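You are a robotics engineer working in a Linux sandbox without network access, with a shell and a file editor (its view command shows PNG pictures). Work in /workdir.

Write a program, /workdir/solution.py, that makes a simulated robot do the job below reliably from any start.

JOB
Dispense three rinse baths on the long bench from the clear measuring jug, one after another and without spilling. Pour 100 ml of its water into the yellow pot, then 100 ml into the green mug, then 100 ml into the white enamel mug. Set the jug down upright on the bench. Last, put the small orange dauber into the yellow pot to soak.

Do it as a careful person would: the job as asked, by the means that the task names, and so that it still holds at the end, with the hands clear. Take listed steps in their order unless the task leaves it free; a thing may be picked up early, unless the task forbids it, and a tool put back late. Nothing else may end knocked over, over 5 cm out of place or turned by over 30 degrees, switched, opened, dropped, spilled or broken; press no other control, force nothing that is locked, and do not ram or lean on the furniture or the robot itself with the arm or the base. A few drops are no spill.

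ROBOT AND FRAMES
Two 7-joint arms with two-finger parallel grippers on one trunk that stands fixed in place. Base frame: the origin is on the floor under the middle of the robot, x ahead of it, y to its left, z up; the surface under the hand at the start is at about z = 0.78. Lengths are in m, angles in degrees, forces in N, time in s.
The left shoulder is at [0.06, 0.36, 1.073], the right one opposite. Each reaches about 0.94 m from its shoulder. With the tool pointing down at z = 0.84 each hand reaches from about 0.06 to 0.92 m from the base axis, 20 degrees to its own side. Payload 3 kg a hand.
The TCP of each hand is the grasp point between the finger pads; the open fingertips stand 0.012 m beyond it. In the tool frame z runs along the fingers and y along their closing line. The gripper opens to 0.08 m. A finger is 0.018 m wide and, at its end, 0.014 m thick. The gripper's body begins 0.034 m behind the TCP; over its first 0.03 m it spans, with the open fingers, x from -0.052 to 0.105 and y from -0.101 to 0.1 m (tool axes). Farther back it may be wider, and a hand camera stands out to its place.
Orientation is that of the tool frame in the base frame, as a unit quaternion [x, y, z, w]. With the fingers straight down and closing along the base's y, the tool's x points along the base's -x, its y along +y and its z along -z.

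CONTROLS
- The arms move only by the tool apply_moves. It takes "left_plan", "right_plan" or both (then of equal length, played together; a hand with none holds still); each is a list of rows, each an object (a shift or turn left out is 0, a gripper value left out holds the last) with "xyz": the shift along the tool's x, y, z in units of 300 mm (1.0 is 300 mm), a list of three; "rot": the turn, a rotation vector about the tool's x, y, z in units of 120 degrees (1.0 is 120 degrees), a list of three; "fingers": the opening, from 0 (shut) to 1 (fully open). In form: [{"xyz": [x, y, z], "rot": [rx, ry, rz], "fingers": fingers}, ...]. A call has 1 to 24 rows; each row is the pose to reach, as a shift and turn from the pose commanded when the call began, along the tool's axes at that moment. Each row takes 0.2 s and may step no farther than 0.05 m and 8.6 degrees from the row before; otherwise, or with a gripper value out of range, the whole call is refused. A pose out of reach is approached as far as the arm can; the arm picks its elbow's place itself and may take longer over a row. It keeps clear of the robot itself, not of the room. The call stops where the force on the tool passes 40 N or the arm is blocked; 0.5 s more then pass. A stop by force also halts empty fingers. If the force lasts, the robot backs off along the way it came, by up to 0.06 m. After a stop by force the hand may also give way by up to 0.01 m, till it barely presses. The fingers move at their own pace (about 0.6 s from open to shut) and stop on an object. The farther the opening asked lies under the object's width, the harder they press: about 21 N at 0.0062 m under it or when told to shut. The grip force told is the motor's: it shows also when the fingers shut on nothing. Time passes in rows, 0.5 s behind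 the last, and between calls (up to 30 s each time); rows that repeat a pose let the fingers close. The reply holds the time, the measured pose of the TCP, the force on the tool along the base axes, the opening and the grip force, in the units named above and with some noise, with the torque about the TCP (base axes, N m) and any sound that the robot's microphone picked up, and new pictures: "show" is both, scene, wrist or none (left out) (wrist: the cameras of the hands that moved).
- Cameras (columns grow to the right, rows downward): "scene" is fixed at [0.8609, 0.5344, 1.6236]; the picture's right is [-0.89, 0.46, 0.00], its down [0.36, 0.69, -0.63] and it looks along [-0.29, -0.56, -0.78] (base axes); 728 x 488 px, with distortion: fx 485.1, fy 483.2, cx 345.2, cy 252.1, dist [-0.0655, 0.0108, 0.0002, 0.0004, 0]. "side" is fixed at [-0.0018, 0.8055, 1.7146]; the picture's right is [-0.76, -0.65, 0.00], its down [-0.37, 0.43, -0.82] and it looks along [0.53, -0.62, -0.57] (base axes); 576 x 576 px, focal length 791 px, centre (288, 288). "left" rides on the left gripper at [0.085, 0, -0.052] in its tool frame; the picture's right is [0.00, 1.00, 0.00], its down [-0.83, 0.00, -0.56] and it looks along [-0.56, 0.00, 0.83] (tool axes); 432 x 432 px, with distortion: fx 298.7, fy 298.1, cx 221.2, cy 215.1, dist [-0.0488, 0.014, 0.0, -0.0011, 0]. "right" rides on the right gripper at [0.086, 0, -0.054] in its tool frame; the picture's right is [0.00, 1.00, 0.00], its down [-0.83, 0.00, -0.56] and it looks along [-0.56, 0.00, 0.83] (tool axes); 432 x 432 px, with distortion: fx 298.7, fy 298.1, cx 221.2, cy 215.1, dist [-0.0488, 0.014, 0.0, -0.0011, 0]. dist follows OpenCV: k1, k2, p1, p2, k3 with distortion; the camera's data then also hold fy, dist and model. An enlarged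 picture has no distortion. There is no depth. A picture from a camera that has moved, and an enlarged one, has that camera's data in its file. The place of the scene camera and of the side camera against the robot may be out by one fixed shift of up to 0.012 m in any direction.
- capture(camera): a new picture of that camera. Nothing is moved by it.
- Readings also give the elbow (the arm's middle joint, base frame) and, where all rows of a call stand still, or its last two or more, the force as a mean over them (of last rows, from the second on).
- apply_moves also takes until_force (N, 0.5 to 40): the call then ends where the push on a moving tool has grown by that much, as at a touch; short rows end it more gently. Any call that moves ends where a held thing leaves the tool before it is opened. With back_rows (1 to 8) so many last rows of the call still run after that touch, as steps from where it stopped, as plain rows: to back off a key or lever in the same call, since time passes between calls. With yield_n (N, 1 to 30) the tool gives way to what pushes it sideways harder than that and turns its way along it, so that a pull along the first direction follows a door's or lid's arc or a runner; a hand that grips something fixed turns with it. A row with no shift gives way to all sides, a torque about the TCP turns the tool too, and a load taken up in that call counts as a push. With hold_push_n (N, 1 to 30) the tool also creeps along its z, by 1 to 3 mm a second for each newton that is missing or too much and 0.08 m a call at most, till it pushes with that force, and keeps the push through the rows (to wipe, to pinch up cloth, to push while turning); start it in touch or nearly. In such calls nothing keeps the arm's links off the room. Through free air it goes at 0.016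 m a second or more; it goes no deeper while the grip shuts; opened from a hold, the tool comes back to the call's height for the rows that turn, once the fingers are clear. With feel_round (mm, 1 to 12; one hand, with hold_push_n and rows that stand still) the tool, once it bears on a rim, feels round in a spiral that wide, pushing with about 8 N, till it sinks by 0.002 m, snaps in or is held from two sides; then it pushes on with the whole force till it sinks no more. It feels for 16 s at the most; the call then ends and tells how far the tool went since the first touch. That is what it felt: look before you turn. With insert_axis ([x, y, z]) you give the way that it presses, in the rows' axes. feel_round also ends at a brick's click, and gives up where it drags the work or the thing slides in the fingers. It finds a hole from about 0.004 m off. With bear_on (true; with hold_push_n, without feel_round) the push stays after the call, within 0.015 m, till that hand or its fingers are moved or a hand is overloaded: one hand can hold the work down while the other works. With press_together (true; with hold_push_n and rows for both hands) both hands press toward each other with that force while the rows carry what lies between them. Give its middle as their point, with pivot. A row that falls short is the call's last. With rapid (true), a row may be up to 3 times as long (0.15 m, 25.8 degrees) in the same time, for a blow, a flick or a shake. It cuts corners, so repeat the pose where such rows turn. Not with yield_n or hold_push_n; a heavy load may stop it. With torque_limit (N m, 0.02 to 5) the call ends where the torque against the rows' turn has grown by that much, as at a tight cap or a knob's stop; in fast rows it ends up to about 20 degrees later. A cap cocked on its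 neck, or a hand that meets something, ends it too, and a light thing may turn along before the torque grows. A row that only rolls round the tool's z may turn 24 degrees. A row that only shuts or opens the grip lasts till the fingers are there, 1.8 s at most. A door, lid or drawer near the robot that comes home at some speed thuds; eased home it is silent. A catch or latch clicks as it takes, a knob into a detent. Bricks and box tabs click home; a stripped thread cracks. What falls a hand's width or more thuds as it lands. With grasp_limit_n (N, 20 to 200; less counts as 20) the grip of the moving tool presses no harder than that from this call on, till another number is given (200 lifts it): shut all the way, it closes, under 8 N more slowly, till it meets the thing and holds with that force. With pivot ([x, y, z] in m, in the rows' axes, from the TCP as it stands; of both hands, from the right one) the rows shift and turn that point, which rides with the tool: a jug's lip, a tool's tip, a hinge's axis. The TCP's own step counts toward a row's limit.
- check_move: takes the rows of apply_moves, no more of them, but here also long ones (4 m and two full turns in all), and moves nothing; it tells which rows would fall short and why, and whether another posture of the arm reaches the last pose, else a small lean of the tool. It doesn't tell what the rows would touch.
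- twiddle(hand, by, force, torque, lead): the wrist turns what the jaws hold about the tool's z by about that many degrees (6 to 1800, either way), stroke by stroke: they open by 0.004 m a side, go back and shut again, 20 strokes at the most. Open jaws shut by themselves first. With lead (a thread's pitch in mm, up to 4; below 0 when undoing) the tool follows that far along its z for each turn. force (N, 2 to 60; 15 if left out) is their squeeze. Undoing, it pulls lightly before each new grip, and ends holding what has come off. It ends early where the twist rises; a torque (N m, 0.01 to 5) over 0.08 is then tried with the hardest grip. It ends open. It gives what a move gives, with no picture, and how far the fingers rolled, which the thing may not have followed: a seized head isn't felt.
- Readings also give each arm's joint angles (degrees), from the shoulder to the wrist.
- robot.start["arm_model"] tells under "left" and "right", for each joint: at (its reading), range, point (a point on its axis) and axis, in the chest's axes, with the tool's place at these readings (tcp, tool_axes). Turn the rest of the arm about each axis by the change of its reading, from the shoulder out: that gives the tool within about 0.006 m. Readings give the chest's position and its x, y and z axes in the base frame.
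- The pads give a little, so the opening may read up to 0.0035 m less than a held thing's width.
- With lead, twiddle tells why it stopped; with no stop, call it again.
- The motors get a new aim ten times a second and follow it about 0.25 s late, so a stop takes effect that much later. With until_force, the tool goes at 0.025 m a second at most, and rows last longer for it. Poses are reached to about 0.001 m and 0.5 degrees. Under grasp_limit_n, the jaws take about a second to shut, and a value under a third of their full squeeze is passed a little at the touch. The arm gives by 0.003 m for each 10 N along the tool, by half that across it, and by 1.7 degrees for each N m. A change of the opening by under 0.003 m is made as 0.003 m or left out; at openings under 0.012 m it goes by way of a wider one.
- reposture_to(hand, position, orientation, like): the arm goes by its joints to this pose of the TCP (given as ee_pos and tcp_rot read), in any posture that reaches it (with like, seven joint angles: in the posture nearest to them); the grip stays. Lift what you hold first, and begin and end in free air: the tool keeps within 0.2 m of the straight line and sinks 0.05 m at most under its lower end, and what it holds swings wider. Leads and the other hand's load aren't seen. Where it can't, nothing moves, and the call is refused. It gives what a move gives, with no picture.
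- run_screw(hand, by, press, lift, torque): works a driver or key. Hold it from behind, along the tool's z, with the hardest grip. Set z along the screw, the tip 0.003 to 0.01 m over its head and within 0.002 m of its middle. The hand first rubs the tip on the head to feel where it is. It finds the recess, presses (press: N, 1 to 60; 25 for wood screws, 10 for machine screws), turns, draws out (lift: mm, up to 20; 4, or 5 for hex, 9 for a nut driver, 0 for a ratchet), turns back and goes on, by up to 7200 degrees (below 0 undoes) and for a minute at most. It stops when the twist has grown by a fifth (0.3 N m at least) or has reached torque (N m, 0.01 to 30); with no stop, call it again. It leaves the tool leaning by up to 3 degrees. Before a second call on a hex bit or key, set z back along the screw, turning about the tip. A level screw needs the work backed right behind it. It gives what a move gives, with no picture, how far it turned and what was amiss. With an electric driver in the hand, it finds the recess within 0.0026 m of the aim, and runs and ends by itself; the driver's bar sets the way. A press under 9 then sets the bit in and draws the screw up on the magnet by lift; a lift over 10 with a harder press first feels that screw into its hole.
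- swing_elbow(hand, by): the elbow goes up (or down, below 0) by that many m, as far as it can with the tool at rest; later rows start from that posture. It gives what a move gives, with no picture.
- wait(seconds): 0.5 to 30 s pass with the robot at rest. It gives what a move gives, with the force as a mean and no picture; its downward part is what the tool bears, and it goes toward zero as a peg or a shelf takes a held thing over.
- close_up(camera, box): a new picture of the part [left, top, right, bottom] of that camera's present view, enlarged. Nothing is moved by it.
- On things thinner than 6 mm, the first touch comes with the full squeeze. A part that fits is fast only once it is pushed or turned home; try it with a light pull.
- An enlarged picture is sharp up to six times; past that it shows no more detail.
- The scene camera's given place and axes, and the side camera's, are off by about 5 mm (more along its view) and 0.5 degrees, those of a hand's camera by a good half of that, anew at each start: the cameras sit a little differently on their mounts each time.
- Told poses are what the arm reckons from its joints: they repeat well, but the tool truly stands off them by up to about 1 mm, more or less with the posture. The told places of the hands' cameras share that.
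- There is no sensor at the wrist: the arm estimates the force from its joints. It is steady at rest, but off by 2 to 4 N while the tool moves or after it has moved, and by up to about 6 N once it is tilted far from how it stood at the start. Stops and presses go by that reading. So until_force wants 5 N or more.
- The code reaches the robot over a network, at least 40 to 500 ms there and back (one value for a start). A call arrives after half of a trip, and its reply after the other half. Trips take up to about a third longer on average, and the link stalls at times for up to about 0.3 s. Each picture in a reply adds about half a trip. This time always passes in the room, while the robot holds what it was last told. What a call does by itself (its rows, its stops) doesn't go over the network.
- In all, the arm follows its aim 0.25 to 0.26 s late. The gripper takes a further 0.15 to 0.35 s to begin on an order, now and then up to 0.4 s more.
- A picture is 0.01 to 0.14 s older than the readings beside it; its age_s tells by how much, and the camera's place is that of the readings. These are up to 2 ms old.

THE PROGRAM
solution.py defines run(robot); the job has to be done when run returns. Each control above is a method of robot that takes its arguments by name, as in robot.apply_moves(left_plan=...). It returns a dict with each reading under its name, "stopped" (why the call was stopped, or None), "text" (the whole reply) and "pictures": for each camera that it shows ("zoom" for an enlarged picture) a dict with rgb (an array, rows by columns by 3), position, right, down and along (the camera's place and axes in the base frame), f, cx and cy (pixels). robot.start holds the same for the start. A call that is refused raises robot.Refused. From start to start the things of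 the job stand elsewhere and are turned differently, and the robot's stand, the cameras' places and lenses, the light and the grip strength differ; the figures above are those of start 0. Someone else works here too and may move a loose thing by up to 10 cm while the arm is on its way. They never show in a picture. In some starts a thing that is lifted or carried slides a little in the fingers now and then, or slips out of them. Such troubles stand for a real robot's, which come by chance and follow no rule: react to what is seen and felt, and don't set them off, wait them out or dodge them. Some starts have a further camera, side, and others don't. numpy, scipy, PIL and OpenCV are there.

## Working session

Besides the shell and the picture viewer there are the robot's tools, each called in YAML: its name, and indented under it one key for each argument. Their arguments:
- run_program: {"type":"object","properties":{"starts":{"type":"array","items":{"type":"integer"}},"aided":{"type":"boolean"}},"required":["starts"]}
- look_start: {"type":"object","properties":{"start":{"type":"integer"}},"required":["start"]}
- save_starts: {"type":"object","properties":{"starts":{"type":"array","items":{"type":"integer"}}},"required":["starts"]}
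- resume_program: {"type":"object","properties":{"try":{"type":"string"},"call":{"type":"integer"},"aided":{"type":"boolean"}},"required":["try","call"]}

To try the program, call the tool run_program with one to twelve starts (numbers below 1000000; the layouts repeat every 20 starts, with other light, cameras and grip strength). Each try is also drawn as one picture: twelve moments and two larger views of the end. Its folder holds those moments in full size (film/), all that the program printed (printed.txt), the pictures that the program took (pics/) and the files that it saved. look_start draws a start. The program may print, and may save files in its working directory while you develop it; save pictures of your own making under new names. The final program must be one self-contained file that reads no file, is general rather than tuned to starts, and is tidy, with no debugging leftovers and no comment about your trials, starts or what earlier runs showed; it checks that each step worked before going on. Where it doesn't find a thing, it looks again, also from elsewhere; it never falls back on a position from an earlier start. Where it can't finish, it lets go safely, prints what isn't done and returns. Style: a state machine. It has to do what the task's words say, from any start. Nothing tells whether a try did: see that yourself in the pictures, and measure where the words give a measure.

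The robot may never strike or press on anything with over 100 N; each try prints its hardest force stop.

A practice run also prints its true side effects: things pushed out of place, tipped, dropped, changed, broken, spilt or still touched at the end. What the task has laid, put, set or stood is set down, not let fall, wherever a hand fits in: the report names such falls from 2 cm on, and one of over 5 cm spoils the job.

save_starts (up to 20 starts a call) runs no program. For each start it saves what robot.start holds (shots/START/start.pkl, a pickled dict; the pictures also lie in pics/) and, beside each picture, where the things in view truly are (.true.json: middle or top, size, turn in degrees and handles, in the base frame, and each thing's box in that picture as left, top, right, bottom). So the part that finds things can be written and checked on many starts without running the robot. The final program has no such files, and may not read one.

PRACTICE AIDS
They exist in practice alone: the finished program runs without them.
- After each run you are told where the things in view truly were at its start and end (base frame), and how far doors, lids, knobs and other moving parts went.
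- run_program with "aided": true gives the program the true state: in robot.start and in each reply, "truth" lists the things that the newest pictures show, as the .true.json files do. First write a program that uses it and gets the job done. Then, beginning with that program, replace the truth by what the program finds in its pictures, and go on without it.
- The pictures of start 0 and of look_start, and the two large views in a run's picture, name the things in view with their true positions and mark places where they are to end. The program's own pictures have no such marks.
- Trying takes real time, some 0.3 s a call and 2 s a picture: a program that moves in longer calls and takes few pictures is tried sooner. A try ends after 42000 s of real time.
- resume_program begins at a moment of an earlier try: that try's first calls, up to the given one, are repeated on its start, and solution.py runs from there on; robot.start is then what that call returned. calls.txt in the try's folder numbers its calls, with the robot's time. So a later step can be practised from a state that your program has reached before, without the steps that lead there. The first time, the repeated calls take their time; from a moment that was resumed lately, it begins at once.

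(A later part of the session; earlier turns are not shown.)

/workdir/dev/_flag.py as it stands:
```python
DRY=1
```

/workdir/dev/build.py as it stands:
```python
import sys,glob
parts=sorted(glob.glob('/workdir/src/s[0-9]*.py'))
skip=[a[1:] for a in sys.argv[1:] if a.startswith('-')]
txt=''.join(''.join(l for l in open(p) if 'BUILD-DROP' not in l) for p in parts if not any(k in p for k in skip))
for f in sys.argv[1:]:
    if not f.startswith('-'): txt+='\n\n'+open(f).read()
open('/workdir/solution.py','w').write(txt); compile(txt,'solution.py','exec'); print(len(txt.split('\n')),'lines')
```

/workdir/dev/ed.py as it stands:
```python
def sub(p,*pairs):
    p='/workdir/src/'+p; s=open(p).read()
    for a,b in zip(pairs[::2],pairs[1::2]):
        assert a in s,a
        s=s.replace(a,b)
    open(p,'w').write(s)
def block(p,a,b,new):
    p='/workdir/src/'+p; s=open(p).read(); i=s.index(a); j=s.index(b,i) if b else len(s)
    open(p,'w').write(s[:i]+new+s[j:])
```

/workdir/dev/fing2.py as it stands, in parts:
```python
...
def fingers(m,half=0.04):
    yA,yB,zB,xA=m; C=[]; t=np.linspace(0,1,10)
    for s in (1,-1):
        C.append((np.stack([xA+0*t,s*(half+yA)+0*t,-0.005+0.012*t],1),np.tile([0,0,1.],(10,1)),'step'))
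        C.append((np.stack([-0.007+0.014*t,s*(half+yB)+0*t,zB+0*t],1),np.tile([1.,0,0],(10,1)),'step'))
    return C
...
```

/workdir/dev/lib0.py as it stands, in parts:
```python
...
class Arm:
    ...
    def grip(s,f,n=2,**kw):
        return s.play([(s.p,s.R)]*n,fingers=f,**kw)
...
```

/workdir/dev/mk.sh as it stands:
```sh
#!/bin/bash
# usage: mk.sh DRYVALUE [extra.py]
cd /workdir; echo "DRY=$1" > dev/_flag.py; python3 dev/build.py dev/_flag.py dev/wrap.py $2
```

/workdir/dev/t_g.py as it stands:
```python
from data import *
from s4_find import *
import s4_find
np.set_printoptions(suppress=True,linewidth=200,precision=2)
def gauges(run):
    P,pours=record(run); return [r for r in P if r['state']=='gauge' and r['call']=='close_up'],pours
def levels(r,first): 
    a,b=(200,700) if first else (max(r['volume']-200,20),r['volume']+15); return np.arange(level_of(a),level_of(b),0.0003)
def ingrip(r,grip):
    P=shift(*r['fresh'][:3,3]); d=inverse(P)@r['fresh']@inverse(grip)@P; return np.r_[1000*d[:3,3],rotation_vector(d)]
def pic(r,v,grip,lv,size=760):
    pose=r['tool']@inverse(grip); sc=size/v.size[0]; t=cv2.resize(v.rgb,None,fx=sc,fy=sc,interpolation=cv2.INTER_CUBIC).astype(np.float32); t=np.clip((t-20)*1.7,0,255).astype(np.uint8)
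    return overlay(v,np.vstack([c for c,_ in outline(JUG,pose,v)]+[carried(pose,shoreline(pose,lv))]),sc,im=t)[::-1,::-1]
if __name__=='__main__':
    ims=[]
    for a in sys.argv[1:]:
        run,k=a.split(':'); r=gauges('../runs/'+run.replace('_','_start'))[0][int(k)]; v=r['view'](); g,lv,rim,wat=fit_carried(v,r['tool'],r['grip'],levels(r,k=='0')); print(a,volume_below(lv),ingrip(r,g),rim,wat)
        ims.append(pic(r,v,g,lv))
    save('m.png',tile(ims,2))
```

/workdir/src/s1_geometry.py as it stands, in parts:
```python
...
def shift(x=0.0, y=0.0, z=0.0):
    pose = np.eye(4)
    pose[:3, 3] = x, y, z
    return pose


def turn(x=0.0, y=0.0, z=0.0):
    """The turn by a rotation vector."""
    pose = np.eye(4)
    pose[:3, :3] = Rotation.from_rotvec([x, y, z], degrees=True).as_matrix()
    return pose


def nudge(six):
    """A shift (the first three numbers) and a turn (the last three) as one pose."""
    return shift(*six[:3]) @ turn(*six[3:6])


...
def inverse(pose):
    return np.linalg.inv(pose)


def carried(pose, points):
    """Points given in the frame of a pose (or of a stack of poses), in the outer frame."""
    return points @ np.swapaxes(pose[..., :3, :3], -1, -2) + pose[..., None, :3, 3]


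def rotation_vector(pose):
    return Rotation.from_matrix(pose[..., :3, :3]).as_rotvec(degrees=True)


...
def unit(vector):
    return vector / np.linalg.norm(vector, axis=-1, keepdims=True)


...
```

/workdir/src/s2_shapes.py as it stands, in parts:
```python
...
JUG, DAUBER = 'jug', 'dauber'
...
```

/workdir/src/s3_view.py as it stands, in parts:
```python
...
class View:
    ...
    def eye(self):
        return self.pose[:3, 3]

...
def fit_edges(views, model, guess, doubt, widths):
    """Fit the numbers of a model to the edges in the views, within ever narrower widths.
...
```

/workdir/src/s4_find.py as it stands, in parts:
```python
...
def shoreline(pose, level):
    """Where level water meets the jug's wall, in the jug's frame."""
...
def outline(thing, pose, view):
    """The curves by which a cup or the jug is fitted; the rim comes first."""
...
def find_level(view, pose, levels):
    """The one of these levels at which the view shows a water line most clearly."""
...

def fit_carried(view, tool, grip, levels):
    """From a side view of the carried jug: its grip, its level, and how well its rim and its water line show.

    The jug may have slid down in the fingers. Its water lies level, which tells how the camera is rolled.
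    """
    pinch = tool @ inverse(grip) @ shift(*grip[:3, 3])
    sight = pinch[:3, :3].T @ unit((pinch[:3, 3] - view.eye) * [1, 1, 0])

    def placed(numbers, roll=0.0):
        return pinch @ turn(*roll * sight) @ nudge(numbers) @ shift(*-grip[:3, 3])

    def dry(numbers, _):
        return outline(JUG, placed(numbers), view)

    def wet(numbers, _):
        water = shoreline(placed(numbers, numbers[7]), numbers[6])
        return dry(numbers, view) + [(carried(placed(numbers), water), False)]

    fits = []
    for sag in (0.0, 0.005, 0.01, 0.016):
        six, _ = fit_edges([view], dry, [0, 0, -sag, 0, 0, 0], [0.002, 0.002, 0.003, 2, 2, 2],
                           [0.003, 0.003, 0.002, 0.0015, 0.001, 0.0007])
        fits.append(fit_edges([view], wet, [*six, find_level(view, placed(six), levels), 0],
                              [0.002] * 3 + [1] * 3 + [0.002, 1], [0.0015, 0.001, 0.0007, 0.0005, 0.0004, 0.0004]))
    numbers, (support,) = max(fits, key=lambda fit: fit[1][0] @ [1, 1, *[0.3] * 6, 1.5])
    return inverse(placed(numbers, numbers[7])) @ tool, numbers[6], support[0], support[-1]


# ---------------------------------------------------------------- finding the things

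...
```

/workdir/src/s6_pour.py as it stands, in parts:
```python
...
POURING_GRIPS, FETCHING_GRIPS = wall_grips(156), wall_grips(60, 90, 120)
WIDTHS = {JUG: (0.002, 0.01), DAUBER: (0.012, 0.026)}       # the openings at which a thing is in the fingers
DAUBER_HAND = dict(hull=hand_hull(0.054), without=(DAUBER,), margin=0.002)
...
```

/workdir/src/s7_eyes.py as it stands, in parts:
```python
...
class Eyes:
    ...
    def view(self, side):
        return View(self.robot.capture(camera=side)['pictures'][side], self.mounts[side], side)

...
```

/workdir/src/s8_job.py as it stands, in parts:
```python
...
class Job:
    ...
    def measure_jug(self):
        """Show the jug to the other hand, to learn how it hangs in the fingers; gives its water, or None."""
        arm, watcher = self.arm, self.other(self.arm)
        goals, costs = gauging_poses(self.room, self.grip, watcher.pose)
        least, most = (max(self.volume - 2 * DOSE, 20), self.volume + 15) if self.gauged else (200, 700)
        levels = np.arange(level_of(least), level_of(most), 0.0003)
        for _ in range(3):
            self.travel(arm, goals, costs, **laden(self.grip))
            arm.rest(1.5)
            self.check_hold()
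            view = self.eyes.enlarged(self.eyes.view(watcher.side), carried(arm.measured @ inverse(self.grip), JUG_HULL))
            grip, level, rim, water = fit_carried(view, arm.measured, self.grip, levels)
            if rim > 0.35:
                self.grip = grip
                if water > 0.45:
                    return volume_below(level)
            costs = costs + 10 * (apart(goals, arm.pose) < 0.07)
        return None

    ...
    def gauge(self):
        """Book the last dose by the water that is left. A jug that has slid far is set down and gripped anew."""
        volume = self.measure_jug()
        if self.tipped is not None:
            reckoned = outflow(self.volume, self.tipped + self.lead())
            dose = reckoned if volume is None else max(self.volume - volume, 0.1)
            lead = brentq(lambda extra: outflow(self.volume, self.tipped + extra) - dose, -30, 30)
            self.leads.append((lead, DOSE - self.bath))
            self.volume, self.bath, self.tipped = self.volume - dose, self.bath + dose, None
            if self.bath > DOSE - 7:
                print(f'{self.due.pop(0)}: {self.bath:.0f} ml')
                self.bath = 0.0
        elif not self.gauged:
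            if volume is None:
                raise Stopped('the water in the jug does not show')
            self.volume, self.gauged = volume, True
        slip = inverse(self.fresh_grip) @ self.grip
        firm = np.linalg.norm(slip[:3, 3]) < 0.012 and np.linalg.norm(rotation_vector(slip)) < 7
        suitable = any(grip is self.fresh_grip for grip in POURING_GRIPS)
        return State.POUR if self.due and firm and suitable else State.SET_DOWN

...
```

```bash
cd /workdir/dev; python3 - <<'EOF'
from ed import *
block('s4_find.py','def fit_carried','# ---------------------------------------------------------------- finding','''def behind_hand(points, eye, tool):
    """Which points the hand's palm, or what is mounted on it, hides from the eye."""
    x, y, z = np.moveaxis(carried(inverse(tool), points + (eye - points) * np.linspace(0, 0.4, 40)[:, None, None]), -1, 0)
    palm = (abs(x) < 0.033) & (abs(y) < 0.103) & (z < -0.03)
    mounted = (abs(x - 0.03) < 0.086) & (abs(y) < 0.025) & (z < -0.04)
    return (palm | mounted).any(0)


def fit_carried(view, tool, grip, levels):
    """From a side view of the carried jug: its grip, its level, and how well its rim and its water line show.

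    The jug may have slid down and spun in the fingers. Its water lies level, which tells how the camera is rolled.
    """
    pivot = shift(z=grip[2, 3])
    middle = tool @ inverse(grip) @ pivot
    sight = middle[:3, :3].T @ unit((middle[:3, 3] - view.eye) * [1, 1, 0])
    shown = [~behind_hand(points, view.eye, tool) for points, _ in outline(JUG, tool @ inverse(grip), view)]

    def placed(numbers, roll=0.0):
        return middle @ turn(*roll * sight) @ nudge(numbers) @ inverse(pivot)

    def dry(numbers, _):
        curves = outline(JUG, placed(numbers), view)
        return [(points[part], ridge) for (points, ridge), part in zip(curves, shown) if part.sum() > 4]

    def wet(numbers, _):
        water = shoreline(placed(numbers, numbers[7]), numbers[6])
        return dry(numbers, view) + [(carried(placed(numbers), water), False)]

    fits = []
    for sag in (0.0, 0.005, 0.01, 0.016):
        six, _ = fit_edges([view], dry, [0, 0, -sag, 0, 0, 0], [0.002, 0.002, 0.003, 1.5, 1, 6],
                           [0.003, 0.003, 0.002, 0.0015, 0.001, 0.0007])
        fits.append(fit_edges([view], wet, [*six, find_level(view, placed(six), levels), 0],
                              [0.002] * 3 + [1, 1, 3, 0.002, 1], [0.0015, 0.001, 0.0007, 0.0005, 0.0004, 0.0004]))
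    weights = [1, 1] + [0.3] * (len(dry(six, view)) - 2) + [1.5]
    numbers, (support,) = max(fits, key=lambda fit: fit[1][0] @ weights)
    return inverse(placed(numbers, numbers[7])) @ tool, numbers[6], support[0], support[-1]


''')
sub('s8_job.py','rim > 0.35','rim > 0.55','water > 0.45','water > 0.4',
'''        slip = inverse(self.fresh_grip) @ self.grip
        firm = np.linalg.norm(slip[:3, 3]) < 0.012 and np.linalg.norm(rotation_vector(slip)) < 7
''','''        slid, spun = (self.grip - self.fresh_grip)[2, 3], rotation_vector(inverse(self.fresh_grip) @ self.grip)
        firm = slid < 0.011 and np.linalg.norm(spun) < 9
''')
sub('s6_pour.py','JUG: (0.002, 0.01)','JUG: (0.0012, 0.01)')
EOF
python3 t_g.py 018_6:0 018_17:0; grep "look" ../runs/018_start6/log.txt | cut -c1-110 | tail -32; grep -h "look" ../runs/018_start{3,5,17}/log.txt | awk '{print $8,$9,$10,$11,$12,$13}' | tr ' ' '\n' | sort | uniq -c | sort -k2 | awk '{printf "%s×%s ",$2,$1}'
```

```text
018_6:0 380.9514914179131 [ 1.25 -5.53 -3.44 -0.23  0.66  5.19] 0.8191148700316072 0.4875889256905934
018_17:0 383.33113089979474 [ -0.87  -1.85 -11.15  -0.14   0.76   2.52] 0.8231754470048616 0.5977660823060237
[22 53s] look l z 1.044 o 0.0378 yel:1 gre:1 ena:2 jug:1 dau:1
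[26 58s] look l z 0.954 o 0.0378 yel:1 gre:1 ena:2 jug:1 dau:1
[42 89s] look l z 1.027 o 0.0043 yel?:1 gre:1 ena:2 dau:1
[46 96s] look l z 0.985 o 0.0043 yel:1 gre:1 ena:2 dau:1
[59 120s] look l z 1.029 o 0.0043 yel:1 gre:1 ena?:2 dau:1
[63 127s] look l z 0.986 o 0.0043 yel:1 gre:1 ena?:2 dau:1
[76 149s] look l z 1.029 o 0.0043 yel:1 gre:1 ena:2 dau:1
[85 167s] look l z 1.048 o 0.0346 yel:1 gre:1 ena:2 jug:0 dau:1
[89 173s] look l z 1.044 o 0.0385 yel:1 gre:1 ena:2 jug:0 dau:1
[93 178s] look l z 0.954 o 0.0385 yel:1 gre:1 ena:2 jug:1 dau:3
[108 206s] look l z 1.024 o 0.0043 yel:1 gre:1 ena:2 dau:3
[112 212s] look l z 0.969 o 0.0043 yel:1 gre:1 ena:2 dau:3
[125 236s] look l z 1.027 o 0.0029 yel:1 gre:1 ena:2 dau:3
[134 254s] look l z 1.047 o 0.0328 yel:1 gre:1 ena:2 jug:1 dau:3
[140 268s] look r z 0.982 o 0.0540 yel:1 gre:1 ena:2 jug:1 dau:1
[144 273s] look r z 0.892 o 0.0540 yel?:1 gre:1 ena:2 jug:1 dau:1
[154 292s] look r z 0.988 o 0.0205 yel:2 gre:1 ena:2 jug:1
[158 296s] look r z 0.943 o 0.0205 yel:1 gre:1 ena:2 jug:1
[168 316s] look r z 1.048 o 0.0256 yel:3 gre:1 ena:2 jug:1 dau?:140
×29 0.0030×1 0.0033×2 0.0037×1 0.0040×2 0.0041×2 0.0044×2 0.0045×2 0.0046×8 0.0048×3 0.0207×2 0.0209×2 0.0210×2 0.0255×1 0.0261×1 0.0263×1 0.0329×1 0.0333×1 0.0339×1 0.0344×1 0.0348×1 0.0377×2 0.0380×2 0.0381×4 0.0383×2 0.0539×2 0.0540×2 0.0543×2 dau:1×25 dau:2×15 dau:3×1 dau?:1×3 dau?:2×2 dau?:259×1 ena:1×26 ena:2×15 ena:3×1 ena:4×6 ena?:1×2 ena?:2×3 gre:1×17 gre:2×31 gre?:1×5 jug:0×7 jug:1×20 jug?:0×3 yel:0×1 yel:1×31 yel:2×9 yel:3×10 yel?:3×2 
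```

```bash
cd /workdir/dev; ./mk.sh 0
```

```text
1567 lines
```

run_program:
  starts: [1,3,5,6,15,17,42,44,49,50,52,58]
  aided: true

```text
start 1: the program ran to its end; ended at 169 s after 108 calls; force stops 0; side effects: jug tipped; mask dauber on the floor; spilled 366 ml or g; yellow pot was pushed out of place; jug was dropped, not set down; something was spilt; picture: runs/019_start1/film.png
truly, at the start (base frame, m): measuring jug middle [0.738, 0.084, 0.852], turned -1.0 degrees; yellow pot middle [0.484, -0.199, 0.83], turned -54.0 degrees; mug middle [0.667, -0.092, 0.827], turned 124.0 degrees; enamel mug middle [0.554, 0.148, 0.82], turned -51.0 degrees; long bench top top [0.56, -0.05, 0.78], turned 180.0 degrees; mask dauber middle [0.472, -0.102, 0.807], turned 120.0 degrees; power board middle [0.64, -0.58, 0.813], turned -87.0 degrees
truly, at the end (base frame, m): measuring jug middle [0.492, -0.119, 0.828], turned -138.0 degrees; yellow pot middle [0.449, -0.255, 0.83], turned -4.0 degrees; mug middle [0.667, -0.092, 0.827], turned 124.0 degrees; enamel mug middle [0.554, 0.148, 0.82], turned -51.0 degrees; long bench top top [0.56, -0.05, 0.78], turned 180.0 degrees; mask dauber middle [0.347, 0.512, 0.011], turned -48.0 degrees
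GAUGE: the water in the jug does not show
GAUGE: stopped in row 7 (left hand): the held thing left the tool; the commanded pose is now the measured one
SURVEY: cannot find the jug or the dauber
Not done: the bath in the yellow pot, the bath in the green mug, the bath in the enamel mug, setting the jug down, soaking the dauber

start 3: the program ran to its end; ended at 456 s after 268 calls; force stops 0; side effects: none; picture: runs/019_start3/film.png
truly, at the start (base frame, m): measuring jug middle [0.724, 0.238, 0.852], turned 15.0 degrees; yellow pot middle [0.68, -0.04, 0.83], turned -2.0 degrees; mug middle [0.45, -0.107, 0.827], turned 166.0 degrees; enamel mug middle [0.463, 0.24, 0.82], turned -141.0 degrees; long bench top top [0.61, 0.05, 0.78], turned -180.0 degrees; mask dauber middle [0.723, 0.054, 0.807], turned -32.0 degrees
truly, at the end (base frame, m): measuring jug middle [0.488, 0.06, 0.852], turned 179.0 degrees; yellow pot middle [0.673, -0.038, 0.83], turned -2.0 degrees; mug middle [0.45, -0.107, 0.827], turned 166.0 degrees; enamel mug middle [0.463, 0.242, 0.82], turned -140.0 degrees; long bench top top [0.61, 0.05, 0.78], turned -180.0 degrees; mask dauber middle [0.673, -0.039, 0.816], turned -76.0 degrees
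yellow pot: 97 ml
green mug: 93 ml
enamel mug: 99 ml

start 5: the program ran to its end; ended at 402 s after 224 calls; force stops 0; side effects: spilled 5 ml or g; picture: runs/019_start5/film.png
truly, at the start (base frame, m): measuring jug middle [0.59, 0.036, 0.852], turned -99.0 degrees; yellow pot middle [0.372, -0.16, 0.83], turned -143.0 degrees; mug middle [0.417, -0.024, 0.827], turned 64.0 degrees; enamel mug middle [0.335, 0.167, 0.82], turned -166.0 degrees; long bench top top [0.46, 0.05, 0.78], turned 180.0 degrees; mask dauber middle [0.623, -0.094, 0.807], turned -103.0 degrees; power board middle [0.54, -0.48, 0.813], turned -87.0 degrees
truly, at the end (base frame, m): measuring jug middle [0.566, 0.12, 0.852], turned -180.0 degrees; yellow pot middle [0.375, -0.165, 0.83], turned -142.0 degrees; mug middle [0.415, -0.026, 0.827], turned 63.0 degrees; enamel mug middle [0.335, 0.167, 0.82], turned -166.0 degrees; long bench top top [0.46, 0.05, 0.78], turned 180.0 degrees; mask dauber middle [0.374, -0.165, 0.816], turned -135.0 degrees
TAKE_JUG: stopped in row 6 (left hand): the held thing left the tool; the commanded pose is now the measured one
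yellow pot: 98 ml
green mug: 96 ml
enamel mug: 104 ml

start 6: the program ran to its end; ended at 392 s after 201 calls; force stops 0; side effects: spilled 24 ml or g; something was spilt; picture: runs/019_start6/film.png
truly, at the start (base frame, m): measuring jug middle [0.75, 0.101, 0.852], turned 151.0 degrees; yellow pot middle [0.623, -0.196, 0.83], turned 120.0 degrees; mug middle [0.499, -0.037, 0.827], turned 87.0 degrees; enamel mug middle [0.539, 0.184, 0.82], turned 35.0 degrees; long bench top top [0.66, 0.0, 0.78], turned 180.0 degrees; mask dauber middle [0.633, -0.039, 0.807], turned -9.0 degrees; power board middle [0.74, -0.53, 0.813], turned -87.0 degrees
truly, at the end (base frame, m): measuring jug middle [0.711, 0.109, 0.852], turned -122.0 degrees; yellow pot middle [0.623, -0.195, 0.83], turned 120.0 degrees; mug middle [0.499, -0.037, 0.827], turned 87.0 degrees; enamel mug middle [0.539, 0.184, 0.82], turned 35.0 degrees; long bench top top [0.66, 0.0, 0.78], turned 180.0 degrees; mask dauber middle [0.624, -0.194, 0.818], turned -75.0 degrees
yellow pot: 94 ml
green mug: 103 ml
enamel mug: 101 ml

start 15: the program ran to its end; ended at 552 s after 302 calls; force stops 5, the hardest at 44 N; side effects: spilled 111 ml or g; something was spilt; picture: runs/019_start15/film.png
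truly, at the start (base frame, m): measuring jug middle [0.823, 0.1, 0.852], turned -179.0 degrees; yellow pot middle [0.529, -0.218, 0.83], turned -105.0 degrees; mug middle [0.561, -0.006, 0.827], turned 129.0 degrees; enamel mug middle [0.507, 0.206, 0.82], turned 34.0 degrees; long bench top top [0.66, 0.05, 0.78], turned 180.0 degrees; mask dauber middle [0.819, -0.093, 0.807], turned 5.0 degrees
truly, at the end (base frame, m): measuring jug middle [0.762, 0.109, 0.852], turned 178.0 degrees; yellow pot middle [0.526, -0.217, 0.83], turned -105.0 degrees; mug middle [0.561, -0.006, 0.827], turned 129.0 degrees; enamel mug middle [0.527, 0.205, 0.82], turned 33.0 degrees; long bench top top [0.66, 0.05, 0.78], turned 180.0 degrees; mask dauber middle [0.529, -0.214, 0.818], turned 113.0 degrees
yellow pot: 101 ml
green mug: 102 ml
POUR: stopped in row 12 (left hand): the force on the tool passed its limit at 41 N (the readings are from after the stop); the commanded pose is now the measured one
POUR: stopped in row 12 (left hand): the force on the tool passed its limit at 42 N (the readings are from after the stop); the commanded pose is now the measured one
POUR: stopped in row 13 (left hand): the force on the tool passed its limit at 43 N (the readings are from after the stop); the commanded pose is now the measured one
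POUR: stopped in row 12 (left hand): the force on the tool passed its limit at 44 N (the readings are from after the stop); the commanded pose is now the measured one
POUR: stopped in row 11 (left hand): the force on the tool passed its limit at 40 N (the readings are from after the stop); the commanded pose is now the measured one
enamel mug: 104 ml
TAKE_DAUBER: things have moved near the dauber

start 17: the program ran to its end; ended at 385 s after 227 calls; force stops 0; side effects: none; picture: runs/019_start17/film.png
truly, at the start (base frame, m): measuring jug middle [0.756, 0.165, 0.852], turned -71.0 degrees; yellow pot middle [0.511, -0.288, 0.83], turned -50.0 degrees; mug middle [0.667, -0.035, 0.827], turned -9.0 degrees; enamel mug middle [0.51, 0.146, 0.82], turned 172.0 degrees; long bench top top [0.61, 0.0, 0.78], turned 180.0 degrees; mask dauber middle [0.597, -0.185, 0.807], turned 41.0 degrees; power board middle [0.69, -0.53, 0.813], turned -87.0 degrees
truly, at the end (base frame, m): measuring jug middle [0.688, 0.113, 0.852], turned -148.0 degrees; yellow pot middle [0.512, -0.289, 0.83], turned -49.0 degrees; mug middle [0.667, -0.035, 0.827], turned -9.0 degrees; enamel mug middle [0.51, 0.146, 0.82], turned 172.0 degrees; long bench top top [0.61, 0.0, 0.78], turned 180.0 degrees; mask dauber middle [0.511, -0.285, 0.815], turned -53.0 degrees
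yellow pot: 95 ml
green mug: 102 ml
enamel mug: 100 ml

start 42: the program ran to its end; ended at 328 s after 200 calls; force stops 0; side effects: none; picture: runs/019_start42/film.png
truly, at the start (base frame, m): measuring jug middle [0.83, -0.098, 0.852], turned -13.0 degrees; yellow pot middle [0.582, -0.29, 0.83], turned -175.0 degrees; mug middle [0.694, 0.084, 0.827], turned -3.0 degrees; enamel mug middle [0.511, 0.071, 0.82], turned -64.0 degrees; long bench top top [0.66, 0.0, 0.78], turned -180.0 degrees; mask dauber middle [0.577, -0.098, 0.807], turned -80.0 degrees
truly, at the end (base frame, m): measuring jug middle [0.764, -0.128, 0.852], turned -149.0 degrees; yellow pot middle [0.58, -0.292, 0.83], turned -178.0 degrees; mug middle [0.693, 0.086, 0.827], turned -2.0 degrees; enamel mug middle [0.511, 0.071, 0.82], turned -64.0 degrees; long bench top top [0.66, 0.0, 0.78], turned -180.0 degrees; mask dauber middle [0.581, -0.289, 0.816], turned 29.0 degrees
yellow pot: 98 ml
green mug: 102 ml
enamel mug: 102 ml

start 44: the program ran to its end; ended at 373 s after 231 calls; force stops 0; side effects: none; picture: runs/019_start44/film.png
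truly, at the start (base frame, m): measuring jug middle [0.798, -0.019, 0.852], turned -10.0 degrees; yellow pot middle [0.666, -0.167, 0.83], turned 103.0 degrees; mug middle [0.507, 0.031, 0.827], turned -15.0 degrees; enamel mug middle [0.685, 0.198, 0.82], turned 176.0 degrees; long bench top top [0.66, 0.0, 0.78], turned -180.0 degrees; mask dauber middle [0.57, -0.172, 0.807], turned 146.0 degrees
truly, at the end (base frame, m): measuring jug middle [0.716, 0.036, 0.852], turned 150.0 degrees; yellow pot middle [0.664, -0.169, 0.83], turned 102.0 degrees; mug middle [0.507, 0.031, 0.827], turned -15.0 degrees; enamel mug middle [0.685, 0.197, 0.82], turned 176.0 degrees; long bench top top [0.66, 0.0, 0.78], turned -180.0 degrees; mask dauber middle [0.659, -0.169, 0.814], turned 114.0 degrees
yellow pot: 93 ml
green mug: 102 ml
enamel mug: 101 ml

start 49: the program ran to its end; ended at 387 s after 201 calls; force stops 0; side effects: none; picture: runs/019_start49/film.png
truly, at the start (base frame, m): measuring jug middle [0.812, 0.105, 0.852], turned 33.0 degrees; yellow pot middle [0.758, -0.224, 0.83], turned -48.0 degrees; mug middle [0.51, -0.069, 0.827], turned 174.0 degrees; enamel mug middle [0.55, 0.208, 0.82], turned -127.0 degrees; long bench top top [0.66, 0.05, 0.78], turned -180.0 degrees; mask dauber middle [0.836, -0.105, 0.807], turned -155.0 degrees; power board middle [0.74, -0.48, 0.813], turned -87.0 degrees
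truly, at the end (base frame, m): measuring jug middle [0.683, 0.084, 0.852], turned -149.0 degrees; yellow pot middle [0.759, -0.224, 0.83], turned -48.0 degrees; mug middle [0.51, -0.069, 0.827], turned 174.0 degrees; enamel mug middle [0.55, 0.208, 0.82], turned -127.0 degrees; long bench top top [0.66, 0.05, 0.78], turned -180.0 degrees; mask dauber middle [0.761, -0.218, 0.816], turned -99.0 degrees
yellow pot: 94 ml
green mug: 98 ml
enamel mug: 104 ml

start 50: the program ran to its end; ended at 295 s after 176 calls; force stops 0; side effects: none; picture: runs/019_start50/film.png
truly, at the start (base frame, m): measuring jug middle [0.764, 0.107, 0.852], turned -74.0 degrees; yellow pot middle [0.67, -0.162, 0.83], turned -45.0 degrees; mug middle [0.605, 0.012, 0.827], turned -6.0 degrees; enamel mug middle [0.502, 0.179, 0.82], turned -8.0 degrees; long bench top top [0.66, 0.05, 0.78], turned -180.0 degrees; mask dauber middle [0.632, -0.073, 0.807], turned 47.0 degrees
truly, at the end (base frame, m): measuring jug middle [0.76, 0.119, 0.852], turned 180.0 degrees; yellow pot middle [0.668, -0.163, 0.83], turned -44.0 degrees; mug middle [0.604, 0.011, 0.827], turned -6.0 degrees; enamel mug middle [0.502, 0.178, 0.82], turned -7.0 degrees; long bench top top [0.66, 0.05, 0.78], turned -180.0 degrees; mask dauber middle [0.668, -0.164, 0.816], turned 74.0 degrees
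yellow pot: 98 ml
green mug: 98 ml
enamel mug: 94 ml

start 52: the program ran to its end; ended at 444 s after 226 calls; force stops 0; side effects: none; picture: runs/019_start52/film.png
truly, at the start (base frame, m): measuring jug middle [0.853, 0.205, 0.852], turned 49.0 degrees; yellow pot middle [0.77, -0.049, 0.83], turned 150.0 degrees; mug middle [0.575, -0.093, 0.827], turned 67.0 degrees; enamel mug middle [0.678, 0.139, 0.82], turned -104.0 degrees; long bench top top [0.71, 0.0, 0.78], turned 180.0 degrees; mask dauber middle [0.614, -0.201, 0.807], turned 77.0 degrees; power board middle [0.79, -0.53, 0.813], turned -87.0 degrees
truly, at the end (base frame, m): measuring jug middle [0.609, 0.031, 0.852], turned -178.0 degrees; yellow pot middle [0.769, -0.047, 0.83], turned 149.0 degrees; mug middle [0.575, -0.093, 0.827], turned 67.0 degrees; enamel mug middle [0.678, 0.139, 0.82], turned -104.0 degrees; long bench top top [0.71, 0.0, 0.78], turned 180.0 degrees; mask dauber middle [0.766, -0.049, 0.817], turned 36.0 degrees
yellow pot: 98 ml
green mug: 97 ml
enamel mug: 105 ml

start 58: the program ran to its end; ended at 531 s after 302 calls; force stops 0; side effects: none; picture: runs/019_start58/film.png
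truly, at the start (base frame, m): measuring jug middle [0.726, 0.109, 0.852], turned -66.0 degrees; yellow pot middle [0.629, -0.126, 0.83], turned -75.0 degrees; mug middle [0.522, 0.004, 0.827], turned 122.0 degrees; enamel mug middle [0.565, 0.156, 0.82], turned -100.0 degrees; long bench top top [0.61, 0.05, 0.78], turned -180.0 degrees; mask dauber middle [0.552, -0.103, 0.807], turned 70.0 degrees
truly, at the end (base frame, m): measuring jug middle [0.716, 0.061, 0.852], turned 180.0 degrees; yellow pot middle [0.627, -0.125, 0.83], turned -74.0 degrees; mug middle [0.522, 0.004, 0.827], turned 123.0 degrees; enamel mug middle [0.565, 0.156, 0.82], turned -100.0 degrees; long bench top top [0.61, 0.05, 0.78], turned -180.0 degrees; mask dauber middle [0.628, -0.126, 0.816], turned 95.0 degrees
TAKE_JUG: stopped in row 5 (left hand): the held thing left the tool; the commanded pose is now the measured one
yellow pot: 95 ml
green mug: 108 ml
enamel mug: 106 ml
TAKE_DAUBER: the hand met something on its way down to the dauber
```

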